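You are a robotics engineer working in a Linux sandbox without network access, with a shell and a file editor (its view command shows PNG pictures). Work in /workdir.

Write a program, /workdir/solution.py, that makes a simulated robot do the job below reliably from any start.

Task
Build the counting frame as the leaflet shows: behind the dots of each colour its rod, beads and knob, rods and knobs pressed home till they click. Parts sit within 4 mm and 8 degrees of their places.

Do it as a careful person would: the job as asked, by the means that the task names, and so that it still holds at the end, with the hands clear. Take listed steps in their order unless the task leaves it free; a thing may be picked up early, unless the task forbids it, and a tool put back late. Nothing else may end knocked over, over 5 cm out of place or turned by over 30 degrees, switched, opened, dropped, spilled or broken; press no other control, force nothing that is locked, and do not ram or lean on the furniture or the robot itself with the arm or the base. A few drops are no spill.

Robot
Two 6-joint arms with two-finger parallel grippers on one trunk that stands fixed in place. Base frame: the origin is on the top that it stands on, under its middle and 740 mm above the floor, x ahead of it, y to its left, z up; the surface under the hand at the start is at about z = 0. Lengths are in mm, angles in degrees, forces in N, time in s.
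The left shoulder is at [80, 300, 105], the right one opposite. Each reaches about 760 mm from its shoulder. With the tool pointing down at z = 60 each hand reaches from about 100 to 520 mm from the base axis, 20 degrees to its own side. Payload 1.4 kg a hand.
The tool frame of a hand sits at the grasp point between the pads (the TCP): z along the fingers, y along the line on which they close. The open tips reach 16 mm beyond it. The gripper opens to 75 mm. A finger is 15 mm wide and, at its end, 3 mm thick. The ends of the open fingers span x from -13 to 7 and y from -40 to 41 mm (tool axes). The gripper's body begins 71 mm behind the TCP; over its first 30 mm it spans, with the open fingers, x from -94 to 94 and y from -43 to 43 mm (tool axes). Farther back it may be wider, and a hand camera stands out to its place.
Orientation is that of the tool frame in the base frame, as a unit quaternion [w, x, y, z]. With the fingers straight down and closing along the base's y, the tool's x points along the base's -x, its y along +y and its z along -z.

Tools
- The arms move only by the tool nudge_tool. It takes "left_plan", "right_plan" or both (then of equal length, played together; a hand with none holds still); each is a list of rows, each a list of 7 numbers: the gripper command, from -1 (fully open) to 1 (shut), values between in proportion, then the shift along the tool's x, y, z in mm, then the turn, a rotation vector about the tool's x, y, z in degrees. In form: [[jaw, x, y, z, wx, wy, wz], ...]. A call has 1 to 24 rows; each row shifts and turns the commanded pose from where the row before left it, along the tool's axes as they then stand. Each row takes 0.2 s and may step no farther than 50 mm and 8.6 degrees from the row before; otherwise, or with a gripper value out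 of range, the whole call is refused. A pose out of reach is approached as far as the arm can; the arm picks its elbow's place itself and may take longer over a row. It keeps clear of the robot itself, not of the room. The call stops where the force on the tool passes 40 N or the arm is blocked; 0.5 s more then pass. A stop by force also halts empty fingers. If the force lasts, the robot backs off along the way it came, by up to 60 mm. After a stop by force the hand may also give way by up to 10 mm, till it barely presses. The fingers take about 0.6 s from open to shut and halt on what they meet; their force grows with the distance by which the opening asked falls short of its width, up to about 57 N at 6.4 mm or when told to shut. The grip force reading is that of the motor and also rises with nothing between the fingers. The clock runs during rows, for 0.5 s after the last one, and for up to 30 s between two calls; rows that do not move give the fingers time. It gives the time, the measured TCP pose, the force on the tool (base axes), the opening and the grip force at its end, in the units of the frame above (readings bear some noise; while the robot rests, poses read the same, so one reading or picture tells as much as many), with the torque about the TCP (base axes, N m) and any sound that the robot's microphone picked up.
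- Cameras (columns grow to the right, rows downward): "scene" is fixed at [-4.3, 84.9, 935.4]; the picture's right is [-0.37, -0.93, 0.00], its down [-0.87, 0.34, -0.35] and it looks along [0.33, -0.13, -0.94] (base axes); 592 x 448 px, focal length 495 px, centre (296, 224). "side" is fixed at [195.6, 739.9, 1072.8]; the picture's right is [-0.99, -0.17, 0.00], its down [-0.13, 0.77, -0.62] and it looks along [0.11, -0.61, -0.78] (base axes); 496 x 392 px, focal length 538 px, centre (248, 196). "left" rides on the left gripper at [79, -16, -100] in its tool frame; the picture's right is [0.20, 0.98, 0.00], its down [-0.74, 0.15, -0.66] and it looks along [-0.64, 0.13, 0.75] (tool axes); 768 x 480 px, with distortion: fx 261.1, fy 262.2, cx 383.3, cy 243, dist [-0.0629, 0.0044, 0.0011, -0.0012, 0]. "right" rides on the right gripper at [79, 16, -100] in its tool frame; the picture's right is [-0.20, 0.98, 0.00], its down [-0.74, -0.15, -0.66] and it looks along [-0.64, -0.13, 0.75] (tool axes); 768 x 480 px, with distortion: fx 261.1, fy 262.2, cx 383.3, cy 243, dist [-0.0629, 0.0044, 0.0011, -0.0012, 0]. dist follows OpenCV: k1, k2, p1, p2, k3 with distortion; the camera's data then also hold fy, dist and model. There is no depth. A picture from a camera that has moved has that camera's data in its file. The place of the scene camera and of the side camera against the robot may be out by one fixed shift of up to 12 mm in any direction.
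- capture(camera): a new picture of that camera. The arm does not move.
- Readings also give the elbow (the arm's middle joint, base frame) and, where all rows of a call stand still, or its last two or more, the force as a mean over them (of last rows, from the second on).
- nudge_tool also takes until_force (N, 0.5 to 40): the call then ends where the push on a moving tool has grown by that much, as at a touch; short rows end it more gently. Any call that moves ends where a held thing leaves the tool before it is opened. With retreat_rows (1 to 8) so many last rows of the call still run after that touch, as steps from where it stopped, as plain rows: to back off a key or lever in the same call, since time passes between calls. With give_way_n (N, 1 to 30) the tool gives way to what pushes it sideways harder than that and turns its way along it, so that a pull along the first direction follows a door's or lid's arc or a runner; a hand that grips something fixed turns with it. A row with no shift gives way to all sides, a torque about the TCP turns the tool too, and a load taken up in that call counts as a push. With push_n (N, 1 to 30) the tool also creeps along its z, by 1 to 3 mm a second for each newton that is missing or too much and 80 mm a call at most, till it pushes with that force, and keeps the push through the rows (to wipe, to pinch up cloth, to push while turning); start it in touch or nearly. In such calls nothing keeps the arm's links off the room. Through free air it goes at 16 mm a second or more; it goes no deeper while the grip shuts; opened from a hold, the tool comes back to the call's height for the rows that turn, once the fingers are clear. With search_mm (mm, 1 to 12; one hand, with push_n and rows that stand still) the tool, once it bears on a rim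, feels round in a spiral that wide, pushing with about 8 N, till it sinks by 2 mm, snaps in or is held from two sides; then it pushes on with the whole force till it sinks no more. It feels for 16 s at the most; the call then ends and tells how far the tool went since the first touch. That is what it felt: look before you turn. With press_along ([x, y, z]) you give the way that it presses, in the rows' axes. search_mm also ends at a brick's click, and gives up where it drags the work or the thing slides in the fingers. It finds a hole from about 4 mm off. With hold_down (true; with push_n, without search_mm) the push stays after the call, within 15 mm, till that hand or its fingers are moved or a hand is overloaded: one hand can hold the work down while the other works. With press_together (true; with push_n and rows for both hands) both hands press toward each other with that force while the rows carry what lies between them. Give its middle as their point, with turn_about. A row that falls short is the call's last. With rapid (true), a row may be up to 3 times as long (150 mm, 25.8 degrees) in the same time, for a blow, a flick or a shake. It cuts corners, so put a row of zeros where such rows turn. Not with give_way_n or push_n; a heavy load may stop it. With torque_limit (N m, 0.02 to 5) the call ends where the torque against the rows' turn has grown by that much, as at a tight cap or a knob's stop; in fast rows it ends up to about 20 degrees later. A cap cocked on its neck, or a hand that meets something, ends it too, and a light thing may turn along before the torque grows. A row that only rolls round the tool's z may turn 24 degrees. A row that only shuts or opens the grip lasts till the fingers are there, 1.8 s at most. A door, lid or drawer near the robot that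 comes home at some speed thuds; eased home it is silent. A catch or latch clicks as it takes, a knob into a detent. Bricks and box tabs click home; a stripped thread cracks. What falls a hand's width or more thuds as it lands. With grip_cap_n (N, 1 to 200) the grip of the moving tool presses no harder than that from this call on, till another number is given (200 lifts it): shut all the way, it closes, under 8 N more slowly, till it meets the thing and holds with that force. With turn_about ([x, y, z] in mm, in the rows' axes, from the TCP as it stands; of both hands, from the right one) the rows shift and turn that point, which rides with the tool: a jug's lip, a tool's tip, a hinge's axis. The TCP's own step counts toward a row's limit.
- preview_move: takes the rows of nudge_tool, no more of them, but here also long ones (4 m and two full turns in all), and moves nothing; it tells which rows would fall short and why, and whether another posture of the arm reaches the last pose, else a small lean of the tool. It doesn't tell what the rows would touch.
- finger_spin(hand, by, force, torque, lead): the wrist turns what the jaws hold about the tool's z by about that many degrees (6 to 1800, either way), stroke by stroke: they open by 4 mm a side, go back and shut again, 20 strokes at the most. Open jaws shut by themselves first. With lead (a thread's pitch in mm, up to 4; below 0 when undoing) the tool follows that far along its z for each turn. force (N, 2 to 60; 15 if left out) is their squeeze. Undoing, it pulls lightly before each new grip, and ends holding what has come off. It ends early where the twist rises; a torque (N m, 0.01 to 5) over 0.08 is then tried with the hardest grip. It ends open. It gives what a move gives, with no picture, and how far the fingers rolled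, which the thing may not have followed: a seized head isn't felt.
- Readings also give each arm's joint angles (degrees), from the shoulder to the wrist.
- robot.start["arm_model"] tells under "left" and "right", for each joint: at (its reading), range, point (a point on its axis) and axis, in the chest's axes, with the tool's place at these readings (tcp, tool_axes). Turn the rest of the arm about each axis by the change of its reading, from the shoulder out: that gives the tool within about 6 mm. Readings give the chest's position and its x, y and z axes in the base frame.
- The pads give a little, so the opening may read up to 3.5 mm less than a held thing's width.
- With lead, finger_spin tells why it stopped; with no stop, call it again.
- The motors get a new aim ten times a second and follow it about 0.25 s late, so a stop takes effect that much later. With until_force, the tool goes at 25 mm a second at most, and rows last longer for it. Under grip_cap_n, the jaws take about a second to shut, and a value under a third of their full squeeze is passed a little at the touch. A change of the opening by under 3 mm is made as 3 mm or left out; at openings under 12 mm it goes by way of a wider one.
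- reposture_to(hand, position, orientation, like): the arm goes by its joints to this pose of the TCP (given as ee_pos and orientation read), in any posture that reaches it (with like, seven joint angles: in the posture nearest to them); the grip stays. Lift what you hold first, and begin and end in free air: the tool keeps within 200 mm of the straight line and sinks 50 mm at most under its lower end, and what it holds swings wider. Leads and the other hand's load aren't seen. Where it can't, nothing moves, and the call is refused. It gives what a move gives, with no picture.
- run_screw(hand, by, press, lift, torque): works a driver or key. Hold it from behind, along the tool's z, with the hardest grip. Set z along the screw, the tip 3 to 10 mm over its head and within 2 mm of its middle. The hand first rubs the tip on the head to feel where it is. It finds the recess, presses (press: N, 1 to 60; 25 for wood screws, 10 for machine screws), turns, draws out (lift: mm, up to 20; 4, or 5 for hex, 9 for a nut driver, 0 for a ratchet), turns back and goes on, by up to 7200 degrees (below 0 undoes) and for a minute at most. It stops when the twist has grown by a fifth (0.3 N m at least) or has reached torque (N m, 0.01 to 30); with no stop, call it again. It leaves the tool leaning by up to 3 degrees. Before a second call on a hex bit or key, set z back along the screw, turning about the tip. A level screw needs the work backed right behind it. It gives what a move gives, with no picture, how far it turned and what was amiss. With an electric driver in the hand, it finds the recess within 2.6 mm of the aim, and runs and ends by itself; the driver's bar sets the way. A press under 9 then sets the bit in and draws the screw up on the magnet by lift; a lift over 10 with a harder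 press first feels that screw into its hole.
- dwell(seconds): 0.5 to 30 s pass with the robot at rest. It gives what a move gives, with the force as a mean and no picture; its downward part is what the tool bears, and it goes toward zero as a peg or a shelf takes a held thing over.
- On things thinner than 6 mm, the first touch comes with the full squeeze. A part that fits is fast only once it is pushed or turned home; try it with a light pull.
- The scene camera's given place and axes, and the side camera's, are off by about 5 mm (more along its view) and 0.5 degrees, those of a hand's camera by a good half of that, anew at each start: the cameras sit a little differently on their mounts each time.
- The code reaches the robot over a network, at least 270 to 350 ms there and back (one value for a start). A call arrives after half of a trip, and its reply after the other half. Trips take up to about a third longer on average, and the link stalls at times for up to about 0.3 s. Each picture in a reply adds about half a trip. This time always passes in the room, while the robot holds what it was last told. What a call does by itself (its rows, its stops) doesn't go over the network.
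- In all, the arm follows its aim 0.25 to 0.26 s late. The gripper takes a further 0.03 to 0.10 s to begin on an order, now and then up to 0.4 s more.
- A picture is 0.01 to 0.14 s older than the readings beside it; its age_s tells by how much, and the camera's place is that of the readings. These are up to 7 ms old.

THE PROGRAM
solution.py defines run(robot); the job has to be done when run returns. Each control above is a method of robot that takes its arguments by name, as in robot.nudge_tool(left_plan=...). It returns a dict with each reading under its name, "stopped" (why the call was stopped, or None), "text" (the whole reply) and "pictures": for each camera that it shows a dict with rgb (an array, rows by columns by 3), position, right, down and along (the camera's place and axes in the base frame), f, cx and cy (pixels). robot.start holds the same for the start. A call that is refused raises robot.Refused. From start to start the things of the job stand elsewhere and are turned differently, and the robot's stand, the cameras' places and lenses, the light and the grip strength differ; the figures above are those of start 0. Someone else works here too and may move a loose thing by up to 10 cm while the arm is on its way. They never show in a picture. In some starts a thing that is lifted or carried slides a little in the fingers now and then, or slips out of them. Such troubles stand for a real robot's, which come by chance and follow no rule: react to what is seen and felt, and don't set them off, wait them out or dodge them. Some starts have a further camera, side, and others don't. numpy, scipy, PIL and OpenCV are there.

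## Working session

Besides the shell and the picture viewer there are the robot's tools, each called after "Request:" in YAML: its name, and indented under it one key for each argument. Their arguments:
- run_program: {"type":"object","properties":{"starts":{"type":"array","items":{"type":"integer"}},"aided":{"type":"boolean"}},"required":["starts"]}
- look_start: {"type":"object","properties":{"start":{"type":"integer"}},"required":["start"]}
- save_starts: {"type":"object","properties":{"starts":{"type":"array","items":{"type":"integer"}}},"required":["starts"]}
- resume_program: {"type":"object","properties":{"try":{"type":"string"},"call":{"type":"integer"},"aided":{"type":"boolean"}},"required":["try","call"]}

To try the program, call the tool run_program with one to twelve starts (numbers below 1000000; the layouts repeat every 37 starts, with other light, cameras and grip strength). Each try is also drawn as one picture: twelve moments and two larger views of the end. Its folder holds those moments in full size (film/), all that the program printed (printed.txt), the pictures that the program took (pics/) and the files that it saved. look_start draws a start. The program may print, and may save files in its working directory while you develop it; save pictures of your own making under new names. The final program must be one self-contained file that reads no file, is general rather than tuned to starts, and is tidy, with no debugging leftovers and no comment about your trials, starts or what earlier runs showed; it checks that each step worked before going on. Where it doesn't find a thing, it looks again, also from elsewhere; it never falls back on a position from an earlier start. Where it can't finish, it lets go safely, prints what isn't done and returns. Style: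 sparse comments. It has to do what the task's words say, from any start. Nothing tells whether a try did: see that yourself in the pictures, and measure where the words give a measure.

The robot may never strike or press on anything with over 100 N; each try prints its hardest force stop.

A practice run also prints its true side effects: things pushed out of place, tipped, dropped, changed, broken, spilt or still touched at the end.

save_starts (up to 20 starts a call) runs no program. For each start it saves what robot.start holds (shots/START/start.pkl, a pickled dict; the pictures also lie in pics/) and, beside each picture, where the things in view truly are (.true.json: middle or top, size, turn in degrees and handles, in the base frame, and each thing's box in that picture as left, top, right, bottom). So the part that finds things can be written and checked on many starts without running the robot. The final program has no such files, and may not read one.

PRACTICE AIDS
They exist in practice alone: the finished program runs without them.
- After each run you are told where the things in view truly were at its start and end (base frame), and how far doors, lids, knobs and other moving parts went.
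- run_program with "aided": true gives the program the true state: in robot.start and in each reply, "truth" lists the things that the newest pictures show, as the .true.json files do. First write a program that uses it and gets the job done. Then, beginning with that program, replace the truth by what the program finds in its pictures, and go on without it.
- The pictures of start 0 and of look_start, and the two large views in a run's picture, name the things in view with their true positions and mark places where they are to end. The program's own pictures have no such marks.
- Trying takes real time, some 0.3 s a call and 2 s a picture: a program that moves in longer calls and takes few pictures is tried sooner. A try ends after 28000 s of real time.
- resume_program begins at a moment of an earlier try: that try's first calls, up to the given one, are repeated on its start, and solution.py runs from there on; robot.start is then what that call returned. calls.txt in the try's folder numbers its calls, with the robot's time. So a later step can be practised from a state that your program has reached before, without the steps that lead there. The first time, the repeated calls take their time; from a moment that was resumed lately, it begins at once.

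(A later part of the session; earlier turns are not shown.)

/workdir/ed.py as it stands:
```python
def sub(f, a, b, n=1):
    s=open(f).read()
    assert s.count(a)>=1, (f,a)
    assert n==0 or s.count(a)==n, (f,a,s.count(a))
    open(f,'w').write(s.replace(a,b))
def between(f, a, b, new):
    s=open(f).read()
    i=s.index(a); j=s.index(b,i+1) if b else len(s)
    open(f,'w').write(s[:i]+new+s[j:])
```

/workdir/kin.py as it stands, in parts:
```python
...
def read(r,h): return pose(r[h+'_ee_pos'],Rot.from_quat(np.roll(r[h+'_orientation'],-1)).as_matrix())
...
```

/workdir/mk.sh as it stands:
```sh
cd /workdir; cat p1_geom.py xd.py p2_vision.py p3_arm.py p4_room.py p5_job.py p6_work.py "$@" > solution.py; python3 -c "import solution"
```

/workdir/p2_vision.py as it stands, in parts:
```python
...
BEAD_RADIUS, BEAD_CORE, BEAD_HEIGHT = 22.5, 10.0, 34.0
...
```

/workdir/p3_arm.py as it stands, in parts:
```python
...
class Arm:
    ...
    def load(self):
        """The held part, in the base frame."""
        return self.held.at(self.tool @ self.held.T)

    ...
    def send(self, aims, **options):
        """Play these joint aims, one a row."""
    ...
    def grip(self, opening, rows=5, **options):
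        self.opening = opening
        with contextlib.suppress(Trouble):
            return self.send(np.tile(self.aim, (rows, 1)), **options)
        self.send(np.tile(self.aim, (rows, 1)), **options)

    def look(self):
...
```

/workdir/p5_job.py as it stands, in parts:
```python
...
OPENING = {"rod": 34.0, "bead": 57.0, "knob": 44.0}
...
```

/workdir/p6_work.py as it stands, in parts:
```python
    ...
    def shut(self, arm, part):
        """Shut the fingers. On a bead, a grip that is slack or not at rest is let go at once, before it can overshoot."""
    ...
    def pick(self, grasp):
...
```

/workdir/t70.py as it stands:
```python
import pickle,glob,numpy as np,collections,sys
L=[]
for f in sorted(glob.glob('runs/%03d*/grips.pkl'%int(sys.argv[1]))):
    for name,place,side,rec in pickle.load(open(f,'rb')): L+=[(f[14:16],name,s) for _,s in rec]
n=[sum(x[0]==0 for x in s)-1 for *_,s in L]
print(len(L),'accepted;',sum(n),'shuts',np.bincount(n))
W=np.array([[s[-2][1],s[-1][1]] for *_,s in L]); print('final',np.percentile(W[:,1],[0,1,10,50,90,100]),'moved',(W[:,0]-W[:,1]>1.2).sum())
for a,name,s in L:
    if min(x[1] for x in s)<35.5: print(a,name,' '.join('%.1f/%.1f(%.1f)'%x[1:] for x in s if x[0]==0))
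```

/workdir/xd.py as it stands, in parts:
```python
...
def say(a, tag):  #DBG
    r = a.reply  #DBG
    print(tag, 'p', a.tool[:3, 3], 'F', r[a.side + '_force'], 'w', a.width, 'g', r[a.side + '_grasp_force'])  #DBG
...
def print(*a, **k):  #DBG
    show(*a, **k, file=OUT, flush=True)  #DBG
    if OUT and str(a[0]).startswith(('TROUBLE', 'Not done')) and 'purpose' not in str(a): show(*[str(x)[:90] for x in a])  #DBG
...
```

```bash
cd /workdir && python3 - <<'EOF'
import pickle,glob,numpy as np,collections
for f in sorted(glob.glob('runs/053*/grips.pkl')):
    for name,place,side,rec in pickle.load(open(f,'rb')):
        n=[sum(x[0]==0 for x in s)-1 for _,s in rec]
        if max(n)>=8:
            print(f[14:16],name,side,place[:2].round(),n)
            s=rec[int(np.argmax(n))][1]
            if max(n)==14: print('     ',' '.join('%s%.1f/%.1f'%('' if x[0]==0 else '(',x[1],x[2]) for x in s if x[0]!=57))
EOF
for s in 12 16; do grep -n -B3 -A2 '!!' runs/053_start$s/debug.txt | cut -c1-190 | tail -12; done; grep -c '!!' runs/053*/debug.txt
```

```text
12 blue bead left [327.  59.] [1, 1, 1, 1, 1, 3, 2, 2, 13, 2, 7, 1, 1, 7]
12 green bead right [247. 131.] [7, 14, 10, 13]
      (44.6/0.7 44.6/1.0 (44.6/1.1 44.6/1.1 (44.6/1.4 44.6/1.0 (43.9/0.7 43.9/1.5 (44.2/1.1 44.2/1.6 (44.2/1.7 44.2/0.9 (44.6/1.2 40.9/1.4 (43.9/1.5 43.9/1.1 (44.2/1.1 44.2/1.0 (44.6/0.6 44.2/1.2 (44.6/1.0 44.6/1.0 (44.9/1.3 40.6/1.5 (43.9/1.1 43.9/1.0 (42.2/1.9 (42.6/1.2 42.6/1.2 42.6/1.2
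12 blue bead right [256.  50.] [1, 2, 1, 2, 2, 1, 1, 2, 3, 2, 2, 2, 10, 3, 14]
      (42.2/1.4 42.2/1.1 (42.6/1.4 42.6/1.6 (43.9/0.9 43.9/1.1 (44.9/0.1 40.3/1.1 (44.6/0.8 44.6/0.7 (43.9/1.0 43.9/1.6 (43.9/1.3 43.9/0.8 (44.2/1.7 44.2/0.7 (44.2/1.1 44.2/1.1 (44.6/1.5 39.6/4.6 (44.6/1.2 44.6/1.3 (44.6/1.1 44.6/1.0 (43.9/1.2 43.9/0.9 (44.9/0.1 39.9/1.7 39.9/1.6
14 red bead left [397. 295.] [4, 1, 1, 1, 9, 9, 7, 9]
14 green bead left [325. 292.] [2, 2, 2, 11, 1, 7, 11, 1, 3]
14 green bead left [471. 291.] [9, 14, 13, 4, 1]
      (42.5/1.2 42.5/1.2 (44.1/1.1 44.1/1.4 (44.1/0.5 44.1/0.9 (44.5/1.0 44.5/0.9 (44.5/1.6 44.5/0.9 (43.7/1.2 43.7/1.1 (44.1/1.3 44.1/1.1 (44.1/0.8 44.1/1.4 (44.5/0.9 44.5/1.5 (42.5/1.6 42.5/1.4 (44.5/0.3 39.4/1.7 (43.7/0.9 43.7/1.2 (44.1/0.6 44.1/1.2 (44.1/1.4 44.1/0.7 44.1/0.3
14 blue bead left [246. 211.] [1, 1, 1, 1, 1, 1, 1, 1, 1, 1, 1, 1, 2, 1, 1, 4, 14, 11]
      (43.7/0.9 43.7/1.0 (44.1/1.0 44.1/0.8 (42.1/1.4 42.5/1.0 (44.9/1.4 44.9/0.5 (43.7/0.6 44.1/1.4 (44.1/1.6 44.1/1.4 (44.5/1.2 44.5/1.0 (44.5/1.1 44.5/1.0 (44.9/1.3 44.9/1.6 (44.1/1.5 44.1/1.1 (44.1/1.1 44.1/1.4 (44.5/1.0 44.5/0.9 (44.5/1.1 44.5/1.0 (42.5/1.2 42.5/1.1 42.5/1.3
16 green bead left [272. 280.] [3, 1, 3, 3, 1, 2, 9, 1, 1, 1, 1, 2, 2, 1, 1, 1, 1, 1, 1]
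16 green bead left [418. 258.] [9, 10, 1, 2, 1, 1, 3, 2, 3, 5, 2]
16 blue bead left [260. 199.] [7, 3, 12, 13, 4, 1]
16 blue bead left [183. 214.] [8, 1, 1, 1, 1, 1, 1, 1, 1, 1, 1, 1, 1, 2, 1, 1, 1, 1, 1, 2, 2, 1, 1, 1]
19 yellow bead left [277. 289.] [1, 1, 14, 14, 14]
      (44.4/1.0 40.6/1.3 (43.9/1.4 43.7/1.0 (43.9/1.1 43.9/0.9 (42.2/0.6 42.5/0.6 (44.6/1.0 44.6/0.9 (44.6/1.0 44.6/0.6 (43.9/1.8 43.9/0.9 (42.2/1.0 42.5/1.1 (42.7/1.9 42.7/1.2 (43.7/1.1 43.7/1.5 (44.2/1.1 44.2/1.7 (42.5/2.5 42.7/1.3 (43.9/1.0 43.9/1.2 (44.2/1.3 44.2/1.3 44.2/1.6
19 green bead left [495. 291.] [1, 1, 2, 4, 1, 5, 1, 2, 1, 2, 4, 1, 1, 11]
26 yellow bead left [189. 260.] [8, 4, 4, 1, 1, 4, 1, 1, 1, 1, 2, 1, 1, 1, 1, 2, 2]
26 green bead left [407. 280.] [1, 1, 2, 12, 14, 14]
      (42.3/1.1 42.7/0.9 (43.8/1.5 43.8/1.5 (44.1/1.0 44.1/1.3 (44.4/1.0 44.4/1.3 (44.4/1.2 44.4/0.7 (43.8/1.6 43.8/1.4 (44.1/1.3 44.1/1.1 (44.1/1.6 44.1/1.5 (44.4/0.8 44.4/1.2 (44.8/1.1 44.4/1.4 (43.8/1.3 43.8/1.2 (44.1/1.4 44.1/0.7 (44.4/1.0 44.4/1.7 (44.4/1.1 44.4/1.4 44.4/1.6
26 blue bead left [339. 193.] [14, 3, 2, 4, 8, 3, 1, 3, 2]
      (44.4/0.2 40.9/0.6 (43.8/0.6 40.2/1.3 (44.1/0.1 40.2/0.7 (44.4/0.1 40.6/0.9 (43.8/0.4 35.7/5.3 (43.8/0.1 36.0/4.4 (43.8/0.0 40.2/0.7 (44.1/0.0 40.2/1.2 (44.4/0.1 40.6/1.6 (43.4/0.2 39.9/1.2 (43.8/0.0 38.8/1.7 (43.8/0.1 40.2/1.2 (44.1/0.0 40.2/1.7 (44.1/0.1 40.6/1.0 40.2/1.5
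26 yellow bead right [ 268. -269.] [6, 14, 8, 1, 1, 1, 2, 1, 2, 2, 1]
      (44.1/1.6 44.1/1.8 (42.3/1.7 42.7/1.2 (44.8/0.1 40.9/1.3 (44.1/1.2 44.1/0.5 (44.4/0.8 44.4/1.0 (42.7/1.3 42.7/1.5 (44.1/1.5 44.1/1.1 (44.1/1.2 42.0/13.5 (42.3/1.9 42.3/1.2 (44.4/0.0 40.6/1.7 (43.8/1.6 43.8/1.5 (44.1/1.0 44.1/0.9 (42.3/1.1 42.7/1.8 (44.1/1.2 43.8/0.4 44.1/0.9
30 green bead left [238. 159.] [2, 1, 2, 1, 1, 1, 1, 3, 2, 8, 1, 1, 4, 5, 2, 1, 4]
30 blue bead left [311.  81.] [1, 1, 7, 10, 1, 1, 5, 1, 1, 4, 1, 1, 1, 1, 1]
30 blue bead left [384.  82.] [1, 14, 3, 1, 3, 5, 2, 4, 1, 1, 2, 3]
      (44.5/0.7 44.5/0.5 (44.5/1.0 44.5/1.6 (44.5/1.2 44.5/1.4 (43.7/1.5 43.7/1.2 (44.1/0.5 42.9/0.7 (44.5/0.8 44.5/1.1 (44.5/0.9 40.7/1.7 (44.1/0.8 44.1/1.0 (44.1/1.3 44.1/0.6 (44.5/0.4 44.5/0.9 (44.5/1.0 44.5/0.9 (43.7/1.2 43.7/0.6 (44.1/0.9 44.1/1.3 (44.1/1.1 42.2/2.6 38.4/3.7
30 yellow bead right [ 218. -377.] [7, 14, 7, 1, 14]
      (44.5/1.1 44.5/1.0 (44.8/1.6 44.5/0.8 (44.1/1.4 44.1/1.5 (44.1/1.5 44.1/1.9 (42.6/1.2 42.6/1.3 (44.1/1.9 44.1/1.0 (44.8/0.2 41.0/1.4 (44.1/1.9 44.1/1.6 (44.5/1.1 44.5/0.7 (44.5/1.0 44.5/0.7 (43.7/1.1 43.7/1.3 (42.2/0.9 (42.6/2.1 42.6/1.5 (44.1/0.4 44.1/2.0 (44.5/1.1 44.5/1.3 44.5/1.8
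353-  miss [-0.5 -0.1 -1. ]
354-  cap 1.3 p [254.4  48.3  25.3] F [-1.5, 0.1, 2.5] w 39.3 g 2.5
355:   !! 2065.5 ['stopped in row 2 (right hand): the held thing left the tool; the commanded pose is now the measured one']
356-  cap 1.3 p [254.5  48.3  25.4] F [-0.3, -1.6, 0.2] w 40.6 g 1.4
357-  cap 1.3 p [254.5  48.3  25.5] F [0.5, 0.7, -0.2] w 38.9 g 3.5
--
361-  cap 1.3 p [254.5  48.3  25.6] F [0.5, 0.3, 0.2] w 40.6 g 1.4
362-  cap 1.3 p [254.5  48.3  25.6] F [0.1, 0.0, 0.5] w 39.9 g 2.3
363-  cap 1.3 p [254.5  48.3  25.6] F [-0.3, -0.4, 0.0] w 40.3 g 1.6
364:   !! 2113.5 ['stopped in row 2 (right hand): the held thing left the tool; the commanded pose is now the measured one']
365-  cap 1.3 p [254.5  48.3  25.6] F [0.5, -0.7, -0.3] w 39.9 g 2.0
366-  cap 1.3 p [254.5  48.3  25.7] F [-0.1, -0.5, 0.7] w 42.2 g 1.2
180-  cap 1.3 p [258.2 200.1  24.2] F [1.3, -1.0, 1.6] w 44.1 g 1.0
181-  cap 1.6 p [258.1 200.1  24. ] F [0.2, -0.6, 2.4] w 39.8 g 2.6
182:   !! 1123.5 ['stopped in row 2 (left hand): the held thing left the tool; the commanded pose is now the measured one']
183-  cap 1.3 p [258.  200.2  24. ] F [0.8, -0.1, -0.3] w 42.5 g 1.1
184-  cap 1.3 p [258.  200.2  24. ] F [0.3, 0.2, 0.3] w 43.7 g 1.7
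--
202-  cap 1.3 p [258.3 200.4  24.2] F [0.1, -0.1, 0.2] w 44.1 g 1.0
203-  cap 1.3 p [258.4 200.4  24.2] F [-0.2, 0.5, -0.1] w 44.5 g 1.2
204-  cap 1.6 p [258.4 200.4  24.2] F [-0.1, 0.8, 0.3] w 42.5 g 0.7
205:   !! 1217.6 ['stopped in row 2 (left hand): the held thing left the tool; the commanded pose is now the measured one']
206-  cap 1.6 p [258.3 200.2  24.3] F [0.9, 0.4, 0.2] w 42.5 g 0.9
207-  cap 1.6 p [258.3 200.2  24.3] F [0.5, -0.9, 0.2] w 43.7 g 1.8
runs/053_start12/debug.txt:6
runs/053_start14/debug.txt:3
runs/053_start16/debug.txt:4
runs/053_start19/debug.txt:7
runs/053_start26/debug.txt:3
runs/053_start30/debug.txt:5
```

```bash
cd /workdir && python3 - <<'EOF'
import pickle,glob,numpy as np,collections
R=[]
for f in sorted(glob.glob('runs/053*/grips.pkl')):
    for name,place,side,rec in pickle.load(open(f,'rb')):
        for _,s in rec:
            k=0
            for a,b in zip(s,s[1:]):
                if a[0]==44.3 and b[0]==0: R.append((1.3 if k<6 else 1.6,a[1],a[2],b[1],b[2])); k+=1
R=np.array(R)
for cap in (1.3,1.6):
    for a,b in zip([0,.3,.6,.9,1.2,1.5],[.3,.6,.9,1.2,1.5,9]):
        m=(R[:,0]==cap)&(R[:,2]>=a)&(R[:,2]<b); print(cap,'pre g',a,m.sum(),'early %.2f'%(R[m,3]>41.9).mean(),'acc %.2f'%((R[m,3]<41.3)&(R[m,3]>37)&(R[m,4]>cap+.15)&(R[m,4]<4.5)).mean())
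print('per bead early rates (44.3/1.3, 45.2/1.3, 45.2/1.0)')
for f in sorted(glob.glob('runs/051*/grips.pkl')):
    o=[]
    for name,place,side,rec in pickle.load(open(f,'rb')):
        e=[np.mean([s[0][1]>42.7 for c,s in rec if c==p] or [np.nan]) for p in ((44.3,1.3),(45.2,1.3),(45.2,1.0))]
        if max(e)>.45: o.append('%.1f/%.1f/%.1f'%tuple(e))
    print(f[14:16],*o)
print('from 57 (1.6, 2.0)')
for f in sorted(glob.glob('runs/049*/grips.pkl')):
    print(f[14:16],*['%.1f/%.1f'%tuple(np.mean([s[0][1]>42.7 for c,s in rec if c==p] or [np.nan]) for p in (1.6,2.0)) for *_,rec in pickle.load(open(f,'rb'))])
print('re-shut in run 37')
for pol in 'ABDE':
  X=[]
  for f in sorted(glob.glob('runs/037*/grips.pkl')):
    for name,place,side,rec in pickle.load(open(f,'rb')):
        if name[0]==pol:
            for s in rec:
                s=[x for x in s if x[0]==0]
                if len(s)>1 and s[0][1]>43: X.append(s[1][1])
  print(pol,np.histogram(X,[0,35,37,39,41.3,43,50])[0])
EOF
```

```text
1.3 pre g 0 1000 early 0.06 acc 0.60
1.3 pre g 0.3 139 early 0.11 acc 0.70
1.3 pre g 0.6 209 early 0.29 acc 0.53
1.3 pre g 0.9 211 early 0.51 acc 0.36
1.3 pre g 1.2 163 early 0.76 acc 0.18
1.3 pre g 1.5 168 early 0.91 acc 0.06
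1.6 pre g 0 49 early 0.08 acc 0.31
1.6 pre g 0.3 5 early 0.60 acc 0.20
1.6 pre g 0.6 20 early 0.65 acc 0.35
1.6 pre g 0.9 67 early 0.82 acc 0.12
1.6 pre g 1.2 48 early 0.81 acc 0.10
1.6 pre g 1.5 43 early 0.88 acc 0.07
per bead early rates (44.3/1.3, 45.2/1.3, 45.2/1.0)
12 0.5/0.6/0.6
14 0.5/0.4/0.7 0.5/0.4/0.5 0.4/0.3/0.5 0.8/0.7/0.5 0.0/0.0/0.5 0.2/0.4/0.6
16 0.9/0.7/0.8 0.6/0.8/0.8 0.8/0.8/0.8
19 0.5/0.5/0.8 0.5/0.4/0.6
26 0.0/0.0/0.5 0.4/0.7/0.5
30 0.8/0.5/0.9 0.6/0.8/0.7 0.5/0.5/0.5 0.8/0.8/0.8
from 57 (1.6, 2.0)
12 0.0/0.0 0.0/0.0 0.6/0.0 0.0/0.0 0.0/0.0 0.0/0.0 0.1/0.0 0.0/0.0 0.1/0.0
14 0.6/0.8 0.2/0.0 0.3/0.0 0.0/0.0 0.1/0.0 0.5/0.0 0.2/0.0 0.0/0.0 0.0/0.0 0.0/0.1
16 0.0/0.0 0.1/0.0 0.1/0.1 0.2/0.2 0.0/0.0 0.0/0.0 0.1/0.0 0.0/0.0 0.0/0.1 0.0/0.0
19 0.0/0.0 0.0/0.0 0.1/0.0 0.0/0.0 0.0/0.0 0.0/0.0 0.3/0.2 0.0/0.0 0.0/0.0
26 0.0/0.0 0.1/0.0 0.0/0.1 0.5/0.1 0.0/0.0 0.4/0.2 0.0/0.0 0.1/0.0 0.0/0.0
30 0.6/0.4 0.2/0.1 0.0/0.0 0.0/0.0 0.1/0.1 0.1/0.0 0.6/0.5 0.2/0.0 0.7/0.1 0.0/0.0
re-shut in run 37
A [0 0 1 2 0 5]
B [0 1 2 6 0 2]
D [ 0  1  2 11  1 69]
E [ 1  0  5  9  1 33]
```

```bash
cd /workdir && python3 - <<'EOF'
import re
for s in (12,16):
    L=open(f'runs/053_start{s}/debug.txt').read().split('\n')
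    for i,l in enumerate(L):
        if '!!' in l and ('!!' in L[i+1] or 'cap' not in L[i+1] or 'row 2' not in l): print(s,*[x[:150] for x in L[i-2:i+3]],sep='\n'); print()
EOF
```

```text
12
  miss [-0.1  0.7  0.8]
  cap 1.3 p [ 267.6 -347.3   26.6] F [1.5, 1.5, 2.7] w 39.3 g 2.7
   !! 1381.3 ['stopped in row 2 (right hand): the held thing left the tool; the commanded pose is now the measured one']
   !! 1382.4 ['stopped in row 2 (right hand): the held thing left the tool; the commanded pose is now the measured one']
  seen [-1.5 -6.2  1.5] 0.97 1.0 

12
  cap 1.3 p [ 267.6 -347.3   26.6] F [1.5, 1.5, 2.7] w 39.3 g 2.7
   !! 1381.3 ['stopped in row 2 (right hand): the held thing left the tool; the commanded pose is now the measured one']
   !! 1382.4 ['stopped in row 2 (right hand): the held thing left the tool; the commanded pose is now the measured one']
  seen [-1.5 -6.2  1.5] 0.97 1.0 
  seen [-0.2  0.1 -0.7] 0.95 1.0 

16
  miss [0.4 0.3 0.7]
  cap 1.3 p [328.2 191.8  25. ] F [-0.8, -0.5, 2.2] w 44.5 g 1.5
   !! 1075.2 ['stopped in row 2 (left hand): the held thing left the tool; the commanded pose is now the measured one']
   !! 1076.0 ['stopped in row 1 (left hand): the held thing left the tool; the commanded pose is now the measured one']
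  seen [-1.9 -1.6 -0.9] 1.0 1.0 

16
  cap 1.3 p [328.2 191.8  25. ] F [-0.8, -0.5, 2.2] w 44.5 g 1.5
   !! 1075.2 ['stopped in row 2 (left hand): the held thing left the tool; the commanded pose is now the measured one']
   !! 1076.0 ['stopped in row 1 (left hand): the held thing left the tool; the commanded pose is now the measured one']
  seen [-1.9 -1.6 -0.9] 1.0 1.0 
  seen [ 0.1  0.2 -0.2] 0.88 1.0 
```

```bash
cd /workdir && python3 - <<'EOF'
from ed import *
between('p6_work.py','    def shut(self, arm, part):','    def pick(self, grasp):','''    def shut(self, arm, part):
        """Shut the fingers. On a bead, a grip that is slack or not at rest is let go at once, before it can overshoot."""
        if part.kind != "bead":
            return arm.grip(0, 8, grip_cap_n=200)
        cap = SQUEEZE
        for tries in range(12):
            if tries:
                arm.grip(OPENING["bead"], 1)
            if cap < 1.8:
                arm.grip(2 * BEAD_RADIUS - 0.7, 2, grip_cap_n=SQUEEZE)
            arm.grip(0, 1, grip_cap_n=cap)
            say(arm, '  cap %.1f' % cap)  #DBG
            sunk = 2 * BEAD_RADIUS - arm.width
            if sunk > 16 or SUNK[0] < sunk < SUNK[1] and 1.45 < arm.squeeze < 4.5:
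                break
            cap = float(np.clip(cap + 0.3 * (sunk <= SUNK[0]) - 0.3 * (sunk >= SUNK[1]), SQUEEZE, 3.4))
        if cap > SQUEEZE:
            arm.grip(0, 1, grip_cap_n=SQUEEZE)

''')
between('p5_job.py','# Caps on the grip force for a bead','# Where the middle of a part is to lie','''# A bead is soft and dents: the cap on the grip force for it, and how far the pads are to sink in.
SQUEEZE, SUNK = 1.3, (3.7, 8)
''')
between('p3_arm.py','    def grip(self, opening','    def look(self)','''    def grip(self, opening, rows=5, **options):
        """Move the fingers alone. A call that stops as they bounce on a part is given again."""
        self.opening = opening
        for _ in range(3):
            with contextlib.suppress(Trouble):
                return self.send(np.tile(self.aim, (rows, 1)), **options)

''')
EOF
grep -n "SQUEEZE\|BEAD_RADIUS =\|BEAD_RADIUS," p*.py | cut -c1-160; sh mk.sh xg7.py
```

```text
p2_vision.py:10:BEAD_RADIUS, BEAD_CORE, BEAD_HEIGHT = 22.5, 10.0, 34.0
p2_vision.py:65:    return round_outline(colour, eye, BEAD_RADIUS, BEAD_HEIGHT / 2, BEAD_CORE)
p2_vision.py:195:    RADIUS = {"rod": ROD_RADIUS, "bead": BEAD_RADIUS, "knob": KNOB_RADIUS}
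p5_job.py:8:SQUEEZE, SUNK = 1.3, (3.7, 8)
p6_work.py:137:        cap = SQUEEZE
p6_work.py:142:                arm.grip(2 * BEAD_RADIUS - 0.7, 2, grip_cap_n=SQUEEZE)
p6_work.py:148:            cap = float(np.clip(cap + 0.3 * (sunk <= SUNK[0]) - 0.3 * (sunk >= SUNK[1]), SQUEEZE, 3.4))
p6_work.py:149:        if cap > SQUEEZE:
p6_work.py:150:            arm.grip(0, 1, grip_cap_n=SQUEEZE)
```

Request:
run_program:
  starts: [14,19,26,30]
  aided: true

```text
start 14: the program ran to its end; ended at 2479 s after 1427 calls; force stops 0; side effects: none; picture: runs/054_start14/film.png
truly, at the start (base frame, mm): counting frame base middle [273.0, -15.0, 18.0], turned -169.0 degrees; red dough bead middle [387.0, 297.0, 22.0], turned 90.0 degrees; yellow dough bead middle [212.0, -287.0, 22.0], turned 137.0 degrees; yellow dough bead middle [241.0, 295.0, 22.0], turned -82.0 degrees; green dough bead middle [315.0, 293.0, 22.0], turned -176.0 degrees; green dough bead middle [462.0, 294.0, 22.0], turned -35.0 degrees; green dough bead middle [216.0, -366.0, 22.0], turned 106.0 degrees; blue dough bead middle [237.0, 213.0, 22.0], turned -129.0 degrees; blue dough bead middle [315.0, 210.0, 22.0], turned 12.0 degrees; blue dough bead middle [459.0, 213.0, 22.0], turned 153.0 degrees; blue dough bead middle [385.0, 214.0, 22.0], turned -66.0 degrees; red rod middle [425.0, -353.0, 43.0], turned -90.0 degrees; red knob middle [288.0, -368.0, 20.0], turned -90.0 degrees; yellow rod middle [425.0, -257.0, 60.0], turned -90.0 degrees; yellow knob middle [355.0, -288.0, 20.0], turned -90.0 degrees; green rod middle [425.0, -399.0, 77.0], turned -90.0 degrees
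truly, at the end (base frame, mm): counting frame base middle [273.0, -15.0, 18.0], turned -169.0 degrees; red dough bead middle [379.0, 274.0, 22.0], turned 84.0 degrees; yellow dough bead middle [212.0, -288.0, 22.0], turned 135.0 degrees; yellow dough bead middle [240.0, 297.0, 22.0], turned -84.0 degrees; green dough bead middle [316.0, 293.0, 22.0], turned -164.0 degrees; green dough bead middle [463.0, 298.0, 22.0], turned -43.0 degrees; green dough bead middle [216.0, -365.0, 22.0], turned 95.0 degrees; blue dough bead middle [237.0, 212.0, 22.0], turned -130.0 degrees; blue dough bead middle [314.0, 210.0, 22.0], turned 16.0 degrees; blue dough bead middle [460.0, 215.0, 22.0], turned 156.0 degrees; blue dough bead middle [386.0, 216.0, 22.0], turned -54.0 degrees; red rod middle [425.0, -353.0, 43.0], turned -90.0 degrees; red knob middle [288.0, -368.0, 20.0], turned -90.0 degrees; yellow rod middle [426.0, -257.0, 60.0], turned -90.0 degrees; yellow knob middle [355.0, -288.0, 20.0], turned -90.0 degrees; green rod middle [425.0, -401.0, 77.0], turned -90.0 degrees

start 19: the program ran to its end; ended at 2473 s after 1456 calls; force stops 0; side effects: none; picture: runs/054_start19/film.png
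truly, at the start (base frame, mm): counting frame base middle [365.0, -32.0, 18.0], turned -102.0 degrees; red dough bead middle [415.0, 289.0, 22.0], turned 90.0 degrees; yellow dough bead middle [253.0, -277.0, 22.0], turned 137.0 degrees; yellow dough bead middle [268.0, 287.0, 22.0], turned -82.0 degrees; green dough bead middle [342.0, 285.0, 22.0], turned -176.0 degrees; green dough bead middle [490.0, 286.0, 22.0], turned -35.0 degrees; green dough bead middle [257.0, -356.0, 22.0], turned 106.0 degrees; blue dough bead middle [264.0, 204.0, 22.0], turned -129.0 degrees; blue dough bead middle [343.0, 202.0, 22.0], turned 12.0 degrees; blue dough bead middle [487.0, 205.0, 22.0], turned 153.0 degrees; blue dough bead middle [413.0, 206.0, 22.0], turned -66.0 degrees; red rod middle [465.0, -342.0, 43.0], turned -90.0 degrees; red knob middle [328.0, -357.0, 20.0], turned -90.0 degrees; yellow rod middle [466.0, -246.0, 60.0], turned -90.0 degrees; yellow knob middle [396.0, -278.0, 20.0], turned -90.0 degrees; green knob middle [331.0, -280.0, 20.0], turned -90.0 degrees
truly, at the end (base frame, mm): counting frame base middle [365.0, -32.0, 18.0], turned -102.0 degrees; red dough bead middle [416.0, 289.0, 22.0], turned 99.0 degrees; yellow dough bead middle [253.0, -279.0, 22.0], turned 130.0 degrees; yellow dough bead middle [268.0, 289.0, 22.0], turned -75.0 degrees; green dough bead middle [344.0, 285.0, 22.0], turned -166.0 degrees; green dough bead middle [490.0, 289.0, 22.0], turned -45.0 degrees; green dough bead middle [258.0, -357.0, 22.0], turned 94.0 degrees; blue dough bead middle [266.0, 204.0, 22.0], turned -118.0 degrees; blue dough bead middle [344.0, 201.0, 22.0], turned 24.0 degrees; blue dough bead middle [485.0, 202.0, 22.0], turned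 155.0 degrees; blue dough bead middle [414.0, 210.0, 22.0], turned -55.0 degrees; red rod middle [465.0, -342.0, 43.0], turned -90.0 degrees; red knob middle [328.0, -357.0, 20.0], turned -90.0 degrees; yellow rod middle [466.0, -246.0, 60.0], turned -90.0 degrees; yellow knob middle [396.0, -278.0, 20.0], turned -90.0 degrees; green rod middle [465.0, -390.0, 77.0], turned -90.0 degrees

start 26: the program ran to its end; ended at 2314 s after 1338 calls; force stops 0; side effects: count bead green2 broken; picture: runs/054_start26/film.png
truly, at the start (base frame, mm): counting frame base middle [245.0, -51.0, 18.0], turned -135.0 degrees; red dough bead middle [334.0, 279.0, 22.0], turned 96.0 degrees; yellow dough bead middle [275.0, -265.0, 22.0], turned 137.0 degrees; yellow dough bead middle [188.0, 263.0, 22.0], turned -76.0 degrees; green dough bead middle [262.0, 268.0, 22.0], turned -170.0 degrees; green dough bead middle [409.0, 284.0, 22.0], turned -29.0 degrees; green dough bead middle [279.0, -344.0, 22.0], turned 106.0 degrees; blue dough bead middle [192.0, 180.0, 22.0], turned -123.0 degrees; blue dough bead middle [270.0, 185.0, 22.0], turned 18.0 degrees; blue dough bead middle [413.0, 202.0, 22.0], turned 159.0 degrees; blue dough bead middle [340.0, 196.0, 22.0], turned -60.0 degrees; red rod middle [488.0, -329.0, 43.0], turned -90.0 degrees; red knob middle [351.0, -345.0, 20.0], turned -90.0 degrees; yellow rod middle [488.0, -233.0, 60.0], turned -90.0 degrees; yellow knob middle [418.0, -265.0, 20.0], turned -90.0 degrees; green knob middle [353.0, -268.0, 20.0], turned -90.0 degrees
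truly, at the end (base frame, mm): counting frame base middle [245.0, -51.0, 18.0], turned -135.0 degrees; red dough bead middle [334.0, 278.0, 22.0], turned 106.0 degrees; yellow dough bead middle [275.0, -265.0, 22.0], turned 146.0 degrees; yellow dough bead middle [188.0, 263.0, 22.0], turned -84.0 degrees; green dough bead middle [262.0, 268.0, 22.0], turned -164.0 degrees; green dough bead middle [409.0, 284.0, 22.0], turned -30.0 degrees; green dough bead middle [280.0, -344.0, 22.0], turned 95.0 degrees; blue dough bead middle [192.0, 182.0, 22.0], turned -114.0 degrees; blue dough bead middle [270.0, 186.0, 22.0], turned 16.0 degrees; blue dough bead middle [412.0, 204.0, 22.0], turned 156.0 degrees; blue dough bead middle [340.0, 197.0, 22.0], turned -64.0 degrees; red rod middle [488.0, -329.0, 43.0], turned -90.0 degrees; red knob middle [351.0, -345.0, 20.0], turned -90.0 degrees; yellow rod middle [488.0, -233.0, 60.0], turned -90.0 degrees; yellow knob middle [418.0, -265.0, 20.0], turned -90.0 degrees; green rod middle [488.0, -377.0, 77.0], turned -90.0 degrees
g [407 279] (33.2, 0);

start 30: the program ran to its end; ended at 2225 s after 1301 calls; force stops 0; side effects: none; picture: runs/054_start30/film.png
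truly, at the start (base frame, mm): counting frame base middle [252.0, -143.0, 18.0], turned -91.0 degrees; red dough bead middle [315.0, 166.0, 22.0], turned 91.0 degrees; yellow dough bead middle [220.0, -374.0, 22.0], turned 138.0 degrees; yellow dough bead middle [168.0, 162.0, 22.0], turned -81.0 degrees; green dough bead middle [242.0, 161.0, 22.0], turned -175.0 degrees; green dough bead middle [390.0, 164.0, 22.0], turned -34.0 degrees; green dough bead middle [226.0, -452.0, 22.0], turned 107.0 degrees; blue dough bead middle [165.0, 79.0, 22.0], turned -128.0 degrees; blue dough bead middle [244.0, 78.0, 22.0], turned 13.0 degrees; blue dough bead middle [388.0, 83.0, 22.0], turned 154.0 degrees; blue dough bead middle [314.0, 83.0, 22.0], turned -65.0 degrees; red rod middle [434.0, -432.0, 43.0], turned -89.0 degrees; red knob middle [297.0, -452.0, 20.0], turned -89.0 degrees; yellow rod middle [432.0, -336.0, 60.0], turned -89.0 degrees; yellow knob middle [362.0, -370.0, 20.0], turned -89.0 degrees; green rod middle [435.0, -480.0, 77.0], turned -89.0 degrees
truly, at the end (base frame, mm): counting frame base middle [252.0, -143.0, 18.0], turned -91.0 degrees; red dough bead middle [315.0, 165.0, 22.0], turned 94.0 degrees; yellow dough bead middle [220.0, -372.0, 22.0], turned 126.0 degrees; yellow dough bead middle [169.0, 166.0, 22.0], turned -85.0 degrees; green dough bead middle [252.0, 190.0, 22.0], turned -175.0 degrees; green dough bead middle [391.0, 168.0, 22.0], turned -45.0 degrees; green dough bead middle [226.0, -452.0, 22.0], turned 96.0 degrees; blue dough bead middle [165.0, 76.0, 22.0], turned -134.0 degrees; blue dough bead middle [244.0, 79.0, 22.0], turned 5.0 degrees; blue dough bead middle [386.0, 79.0, 22.0], turned 165.0 degrees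; blue dough bead middle [315.0, 85.0, 22.0], turned -55.0 degrees; red rod middle [434.0, -433.0, 43.0], turned -89.0 degrees; red knob middle [297.0, -452.0, 20.0], turned -89.0 degrees; yellow rod middle [432.0, -337.0, 60.0], turned -89.0 degrees; yellow knob middle [363.0, -370.0, 20.0], turned -89.0 degrees; green rod middle [435.0, -480.0, 77.0], turned -89.0 degrees
T no room for the fingers at the;
```

```bash
cd /workdir && python3 t70.py 54 && python3 - <<'EOF'
import glob,re,numpy as np,collections
S=collections.defaultdict(list)
for f in glob.glob('runs/054*/debug.txt'):
    for c,w,g in re.findall(r'  cap (\S+) .* w (\S+) g (\S+)',open(f).read()): S[c].append((float(w),float(g)))
for c in sorted(S):
    A=np.array(S[c]); print(c,len(A),np.histogram(A[:,0],[0,35,37,39,41.3,43,50])[0],'acc %.2f'%((A[:,0]>37)&(A[:,0]<41.3)&(A[:,1]>1.45)&(A[:,1]<4.5)).mean())
EOF
```

```text
751 accepted; 1614 shuts [  0 443  69 117  52  29  12   9   8   5   1   0   3   3]
final [35.3 37.4 38.4 39.9 41.  42.6] moved 1
19 yellow bead 39.6/1.3(1.8) 40.1/2.5(1.9) 35.3/5.3(2.0)
26 green bead 40.2/5.3(1.4) 33.2/8.8(1.8) 37.1/2.0(2.2) 37.1/2.3(2.1)
1.3 935 [  1  14 136 533 176  75] acc 0.55
1.6 244 [  0   2  47 113  47  35] acc 0.54
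1.9 75 [ 0  0  1 14 49 11] acc 0.17
2.2 63 [ 0  0 12 20 26  5] acc 0.35
2.5 29 [ 0  0  2  8 16  3] acc 0.17
2.8 28 [ 0  0  8  8 10  2] acc 0.21
3.1 14 [0 0 1 5 6 2] acc 0.29
3.4 15 [ 0  0  1  1 11  2] acc 0.13
```

```bash
cd /workdir && mkdir -p bak/b54 && cp p*.py bak/b54/ && cat > fin.sh <<'EOF'
cd /workdir; cat p1_geom.py p2_vision.py p3_arm.py p4_room.py p5_job.py p6_work.py | grep -v '#DBG' > solution.py; python3 -c "import solution"
EOF
sh fin.sh; wc solution.py; grep -v '#DBG' p1_geom.py; grep -v '#DBG' p4_room.py
```

```text
 1826 11434 90788 solution.py
import collections
import contextlib
import copy
import functools
import itertools

import cv2
import numpy as np
from scipy.ndimage import maximum_filter1d
from scipy.optimize import least_squares
from scipy.sparse.csgraph import dijkstra
from scipy.spatial.distance import cdist
from scipy.spatial.transform import Rotation

inv = np.linalg.inv
norm = np.linalg.norm
UP = np.array([0.0, 0.0, 1.0])
DOWNWARD = np.diag([-1.0, 1.0, -1.0])


# ---------------------------------------------------------------- geometry

def unit(v):
    return v / np.maximum(norm(v, axis=-1, keepdims=True), 1e-9)


def ramp(x, a, b):
    return np.clip((x - a) / (b - a), 0, 1)


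def turn(axis, degrees):
    a = np.radians(degrees)
    R = np.zeros(np.shape(a) + (3, 3))
    i, j = (axis + 1) % 3, (axis + 2) % 3
    R[..., axis, axis] = 1
    R[..., i, i] = R[..., j, j] = np.cos(a)
    R[..., j, i] = np.sin(a)
    R[..., i, j] = -np.sin(a)
    return R


def rotation(vector):
    return Rotation.from_rotvec(vector, degrees=True).as_matrix()


def rotvec(R):
    return Rotation.from_matrix(R).as_rotvec(degrees=True)


def pose(p, R=np.eye(3)):
    p = np.asarray(p, float)
    T = np.zeros(np.broadcast_shapes(p.shape[:-1], R.shape[:-2]) + (4, 4))
    T[..., :3, :3] = R
    T[..., :3, 3] = p
    T[..., 3, 3] = 1
    return T


def twist(T):
    return np.r_[T[:3, 3], rotvec(T[:3, :3])]


def apply(T, P):
    return np.asarray(P, float) @ T[:3, :3].T + T[:3, 3]


def shifted(T, by):
    return pose(T[..., :3, 3] + by, T[..., :3, :3])


def align(a, b):
    """The smallest rotation that takes direction a to direction b."""
    c = np.cross(a, b)
    return rotation(unit(c) * np.degrees(np.arctan2(norm(c), a @ b)))


def angle(a, b):
    return np.degrees(np.arctan2(norm(np.cross(a, b)), a @ b))


def heading(v):
    return np.degrees(np.arctan2(v[..., 1], v[..., 0]))


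def box_gap(out):
    """Signed distance to a box, from how far a point lies beyond its faces."""
    return norm(np.maximum(out, 0), axis=-1) + np.minimum(out.max(-1), 0)


def attitude(yaw, tilt):
    """Tool axes with level jaws, the fingers tilted from straight down toward the yaw."""
    return turn(2, yaw) @ turn(1, -np.asarray(tilt, float)) @ DOWNWARD


class Kinematics:
    """Closed-form model of one arm. Joints: heading, shoulder, elbow, wrist pitch, wrist lean, roll."""
    LOW = np.array([-145.0, -88, 37, -88, -88, -118])
    HIGH = np.array([145.0, 118, 175, 88, 88, 118])

    def __init__(self, model, chest):
        T, points = np.eye(4), []
        for at, to, p, axis in zip(model["at"], (0, 0, 0, 90, 90, 90, 0), model["point"], model["axis"]):
            points.append(apply(T, p) + chest)
            R = rotation(unit(np.array(axis, float)) * (to - at))
            T = T @ pose(p - R @ p, R)
        foot, shoulder, _, elbow, wrist, lean, roll = points
        self.shoulder = shoulder - [foot[0], shoulder[1], 0]
        self.foot = foot * [1, 1, 0]
        centre = np.array([roll[0], foot[1], lean[2]])
        self.links = np.array([elbow - shoulder, wrist - elbow, centre - wrist]) * [1, 0, 1]
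        self.centre = DOWNWARD @ (centre - apply(T, model["tcp"]) - chest) * [1, 0, 1]

    def chain(self, q):
        """Tool pose, the places of shoulder, elbow, wrist and wrist centre, and the wrist's axes."""
        q = np.asarray(q, float)
        Z = turn(2, q[..., 0])
        points = [self.foot + Z @ self.shoulder]
        for link, pitch in zip(self.links, np.moveaxis(np.cumsum(q[..., 1:4], -1) - [0, 90, 180], -1, 0)):
            wrist = Z @ turn(1, pitch)
            points.append(points[-1] + wrist @ link)
        R = wrist @ turn(0, q[..., 4]) @ turn(2, q[..., 5]) @ DOWNWARD
        return pose(points[-1] - R @ self.centre, R), np.stack(points, -2), wrist

    def forward(self, q):
        return self.chain(q)[0]

    def inverse(self, T):
        """Joints for a tool pose; nan where the arm is too short."""
        R = T[..., :3, :3]
        centre = T[..., :3, 3] + R @ self.centre - self.foot
        yaw = heading(centre)
        back = turn(2, -yaw)
        M = back @ R @ DOWNWARD
        pitch = np.degrees(np.arctan2(M[..., 0, 2], M[..., 2, 2]))
        lean = np.degrees(np.arcsin(np.clip(-M[..., 1, 2], -1, 1)))
        roll = np.degrees(np.arctan2(M[..., 1, 0], M[..., 1, 1]))
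        w = (back @ centre[..., None])[..., 0] - turn(1, pitch) @ self.links[2] - self.shoulder
        a, b = norm(self.links[:2], axis=1)
        d = np.hypot(w[..., 0], w[..., 2])
        with np.errstate(invalid="ignore", divide="ignore"):
            upper = np.arctan2(w[..., 0], w[..., 2]) - np.arccos((a * a + d * d - b * b) / (2 * a * d))
            fore = upper + np.arccos((d * d - a * a - b * b) / (2 * a * b))
        rest = np.degrees(np.arctan2(self.links[:2, 0], self.links[:2, 2]))
        q2, q23 = np.degrees(upper) - rest[0], np.degrees(fore) - rest[1] + 90
        return np.stack([yaw, q2, q23 - q2, pitch + 180 - q23, lean, roll], -1)

    def room(self, q):
        """Degrees to the nearest joint limit, or to where the wrist would pass over the arm's foot."""
        ahead = self.chain(q * [0, 1, 1, 1, 1, 1])[1][..., 3:, 0] - self.foot[0]
        return np.nan_to_num(np.concatenate([q - self.LOW, self.HIGH - q, (ahead - 45) / 3], -1), nan=-99).min(-1)

    def loads(self, q):
        """Gravity's torque on each joint (N m)."""
        T, P, wrist = self.chain(q)
        middles = np.concatenate([(P[..., :3, :] + P[..., 1:, :]) / 2, (T @ [-42, 0, -120, 1])[..., None, :3]], -2)
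        weights = np.array([1.5, 1.0, 0.45, 0.9])[:, None] * UP * -0.0098
        out = np.zeros(np.shape(q))
        for j in range(4):
            moment = np.cross(middles[..., j:, :] - P[..., j, None, :], weights[j:]).sum(-2)
            out[..., j + 1] = (moment * wrist[..., int(j < 3)]).sum(-1)
        return out

    def jacobian(self, q, point):
        """Millimetres per degree of each joint, of a point given in the tool's frame."""
        q = q[..., None, :]
        return (self.forward(q + 0.01 * np.eye(6)) - self.forward(q))[..., :3, :] @ np.r_[point, 1] * 100


# ---------------------------------------------------------------- the room

class Room:
    """What stands where, and ways for an arm between it all."""
    POLE = string([0, 0, 20], [-60, 0, 700], 50, 60)
    PACE = np.array([7.0, 7, 6, 4, 3.5, 2])

    def __init__(self, arms):
        self.arms, self.board = arms, None
        self.loose, self.fitted, self.trays, self.rack = [], [], [], np.zeros((0, 4))
        self.floor, self.back, self.left, self.right = 195.0, 450.0, 900.0, -430.0
        self.random = np.random.default_rng(0)

    def built(self, colour=None):
        """The parts that sit on the board, in the base frame."""
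        return [part.at(self.board @ part.T) for part in self.fitted if colour in (None, part.colour)]

    def spots(self, part):
        """The part at each free spot in the trays."""
        taken = np.vstack([self.rack[:, :2], [[0, 0]]] + [p.place[:2] for p in self.loose])
        places = [p for tray in self.trays for p in apply(tray, lattice((105, 35), (45, 45), (0, 1)))]
        return [part.at(pose(p + (TRAY_FLOOR + part.below) * UP)) for p in places if norm(taken - p[:2], axis=1).min() > 58]

    def clearance(self, arm, q, opening, held=None, skip=(), low=False):
        """Least gap round the arm at each posture. low: the fingertips and the held part may go down to the work."""
        if len(q) > 100:
            return np.concatenate([self.clearance(arm, q[i:i + 100], opening, held, skip, low) for i in range(0, len(q), 100)])
        hand = arm.hand(opening)
        tips, bare = hand[:, 2] > -16, len(hand)
        if held is not None:
            hand = np.vstack([hand, held.balls()])
            tips = np.r_[tips, np.ones(len(hand) - len(tips), bool)]
        T, (links, radii), n = arm.kin.forward(q), arm.link_balls(q), len(hand)
        P = np.concatenate([hand[:, :3] @ T[:, :3, :3].transpose(0, 2, 1) + T[:, None, :3, 3], links], 1)
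        x, y, z = np.moveaxis(P, -1, 0)

        def gap_to(balls, points):
            gaps = cdist(points.reshape(-1, 3), balls[:, :3]) - balls[:, 3]
            return gaps.min(1, initial=999).reshape(points.shape[:2])

        back = max([self.back] + [part.place[0] + 30 for part in self.loose])
        others = [other.balls(Arm.PARK if low else other.joints) + [0, 0, 0, 10] for other in self.arms if other is not arm]
        parts = [part.balls() for part in self.loose if part not in skip]
        parts += [moved(self.board, part.balls()) for part in self.fitted if part not in skip]
        gap = np.min([gap_to(np.vstack([self.POLE] + others + parts), P), y - self.right,
                      np.maximum((back - x) * 0.85 + z * 0.53, np.minimum(z - 270, back + 150 - x))], 0)
        near = [gap[:, :n], arm.column_gaps(q - arm.errors[:6], hand), np.maximum(self.left - y, z - 90)[:, :n],
                norm(P[:, :n, None] - links[:, None, 1:7:2], axis=3).min(2) - 45]
        for tray in self.trays:
            rim = abs(box_gap(abs(apply(inv(tray), P[:, :n])[..., :2]) - TRAY_HALF + 14) - 14 + TRAY_WALL / 2) - TRAY_WALL / 2
            near.append(np.where(np.arange(n) < bare, box_gap(np.stack([rim, z[:, :n] - TRAY_TOP], -1)), 99))
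        rack = box_gap(np.stack([gap_to(self.rack, P[:, :n] * [1, 1, 0]), z[:, :n] - RACK_TOP], -1))
        gap[:, :n] = np.min(near + [np.where((np.arange(n) < bare) & (z[:, :n] < RACK_TOP), rack, 99)], 0)
        beneath = np.minimum(z[:, :n] - self.floor, rack)
        if self.board is not None:
            beneath = np.minimum(beneath, box_gap(abs(apply(inv(self.board), P[:, :n])) - [*BASE_HALF, BASE_TOP]))
        gap[:, :n] = np.minimum(gap[:, :n], np.where(tips & low, 99, beneath))
        return (gap - np.r_[hand[:, 3], radii]).min(1)

    def leg(self, a, b):
        return np.linspace(a, b, 2 + int(norm((b - a) * self.PACE) / 7))

    def waypoints(self, arm, ends):
        points = []
        for q in ends:
            T = arm.kin.forward(q)
            ways = unit(np.array([UP, -T[:3, 2], T[:3, 0] - T[:3, 2], T[:3, 0] * [1, 1, 0]]))
            points += list(arm.kin.inverse(shifted(T, np.vstack([ways * 45, ways * 95]))))
            points += [q - [0, lift, 0, 0, 0, 0] for lift in (8, 18, 35)]
        mix = self.random.uniform(-0.1, 1.1, (60, 1)).clip(0, 1)
        spread = self.random.uniform([-12, -50, -20, -15, -10, -10], [12, 0, 25, 15, 10, 10], (60, 6))
        points = np.array(points + [Arm.PARK] + list(ends[0] + mix * (ends[1] - ends[0]) + spread))
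        return points[arm.room(points) > 2]

    def route(self, arm, goal, opening):
        """The cheapest way to a posture, as legs (joints, least gap); nearness to things costs much."""
        def gaps(q):
            return self.clearance(arm, q, opening, arm.held)

        ends = np.array([arm.joints, goal])
        least = min(4, gaps(ends).min() - 1.5)
        nodes = self.waypoints(arm, ends)
        nodes = np.vstack([ends, nodes[gaps(nodes) > max(least, 4)]])
        cost = cdist(nodes * self.PACE, nodes * self.PACE) + 50
        tight = np.full(cost.shape, np.nan)
        for count in itertools.count():
            # Legs are checked only when a way would use them; unchecked ones grow dearer, so the search ends.
            total, before = dijkstra(cost * np.where(np.isnan(tight), 1.03 ** count, 1), indices=0, return_predecessors=True)
            if np.isinf(total[1]) or count > 400:
                raise Trouble("no free way for the %s arm" % arm.side)
            way = [1]
            while way[0]:
                way.insert(0, before[way[0]])
            legs = list(zip(way, way[1:]))
            fresh = [leg for leg in legs if np.isnan(tight[leg])]
            if not fresh:
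                return [(nodes[j], tight[i, j]) for i, j in legs]
            for i, j in fresh:
                gap = gaps(self.leg(nodes[i], nodes[j]))
                tight[i, j] = tight[j, i] = gap.min()
                cost[i, j] += 0.3 * (np.maximum(24 - gap, 0) ** 2).sum() if gap.min() > least else np.inf
                cost[j, i] = cost[i, j]

    def travel(self, arm, goal):
        opening = arm.width if arm.held else max(arm.opening, arm.width)
        for q, gap in self.route(arm, goal, opening):
            arm.follow(self.leg(arm.joints, q)[1:], np.clip(1.5 * gap, 10, 32))

    def burden(self, arm, poses, opening, held=None, skip=(), push=0):
        """How awkward each run of tool poses (runs by rows) is, with a push at its end; inf where it cannot be done."""
        q = arm.kin.inverse(poses)
        room, out = arm.room(q).min(1), np.full(len(q), np.inf)
        pushed = q[:, -1] + arm.lead_for(q[:, -1], -push * UP, np.zeros(3))
        room = np.minimum(room, arm.room(pushed) + 5)
        able = room > 2.5
        if able.any():
            gap = self.clearance(arm, q[able].reshape(-1, 6), opening, held, skip, True).reshape(able.sum(), -1).min(1)
            cramped = (arm.hand(0)[:, 3] - arm.column_gaps(arm.as_read(pushed[able]), arm.hand(0))).max(1)
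            stretched = np.maximum(13 - room[able], 0) ** 2 / 12 + 4 * np.maximum(6 - room[able], 0)
            out[able] = (np.maximum(20 - gap, 0) ** 2 / 10 + stretched + np.maximum(cramped, 0)
                         + abs(q[able, -1, 4:]) @ [0.04, 0.01] + np.where(gap > 1, 0, np.inf))
        return out

    def hidden(self, arm, poses, part):
        """For each tool pose, how far other parts reach into the camera's line of sight to this one."""
        eyes = (poses @ arm.lens())[:, None, :3, 3]
        lines = eyes + np.linspace(0, 0.75, 8)[:, None] * (part.place - eyes)
        balls = np.vstack([self.POLE] + [other.balls() for other in self.loose + self.built() if other is not part])
        gaps = (cdist(lines.reshape(-1, 3), balls[:, :3]) - balls[:, 3]).reshape(len(poses), -1)
        return np.maximum(10 - gaps.min(1), 0)

    def lookouts(self, arm, points, reach, steep, level=False):
        """Free postures from which the hand's camera has these points well in view. level: as at work."""
        middle = np.mean(points, 0)
        q = self.random.uniform([-30, -35, 40, 35, -55, -100], [30, 60, 130, 80, 55, 100], (40000, 6))
        q[:, 0] += heading(middle - arm.kin.foot)
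        T = arm.kin.forward(q)
        cameras = T @ arm.lens()
        sights = (np.array(points)[:, None] - cameras[:, :3, 3])
        x, y, z = np.einsum("nji,pnj->ipn", cameras[:, :3, :3], sights)
        distance = norm(sights.mean(0), axis=1)
        good = (((abs(x) < 1.1 * z) & (y > -0.8 * z) & (y < 0.15 * z)).all(0) & (-sights.mean(0)[:, 2] > steep * distance)
                & (distance > reach[0]) & (distance < reach[1]) & (T[:, 2, 3] > self.floor + 30) & (arm.room(q) > 8))
        q = q[good & (abs(T[:, 2, 1]) < (0.2 if level else 0.7))][:200]
        return q[self.clearance(arm, q, 75, arm.held) > 20] if len(q) else q

    def varied(self, postures, count, besides=()):
        """Some of these postures, as unlike one another as may be."""
        chosen = list(besides) or list(postures[:1])
        while len(chosen) < min(count, len(postures)) + len(besides):
            chosen.append(postures[cdist(postures * self.PACE, np.array(chosen) * self.PACE).min(1).argmax()])
        return chosen[len(besides):]Traceback (most recent call last):
  File "<string>", line 1, in <module>
    import solution
  File "/workdir/solution.py", line 1449
    else:
    ^^^^
IndentationError: expected an indented block after 'if' statement on line 1448
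```

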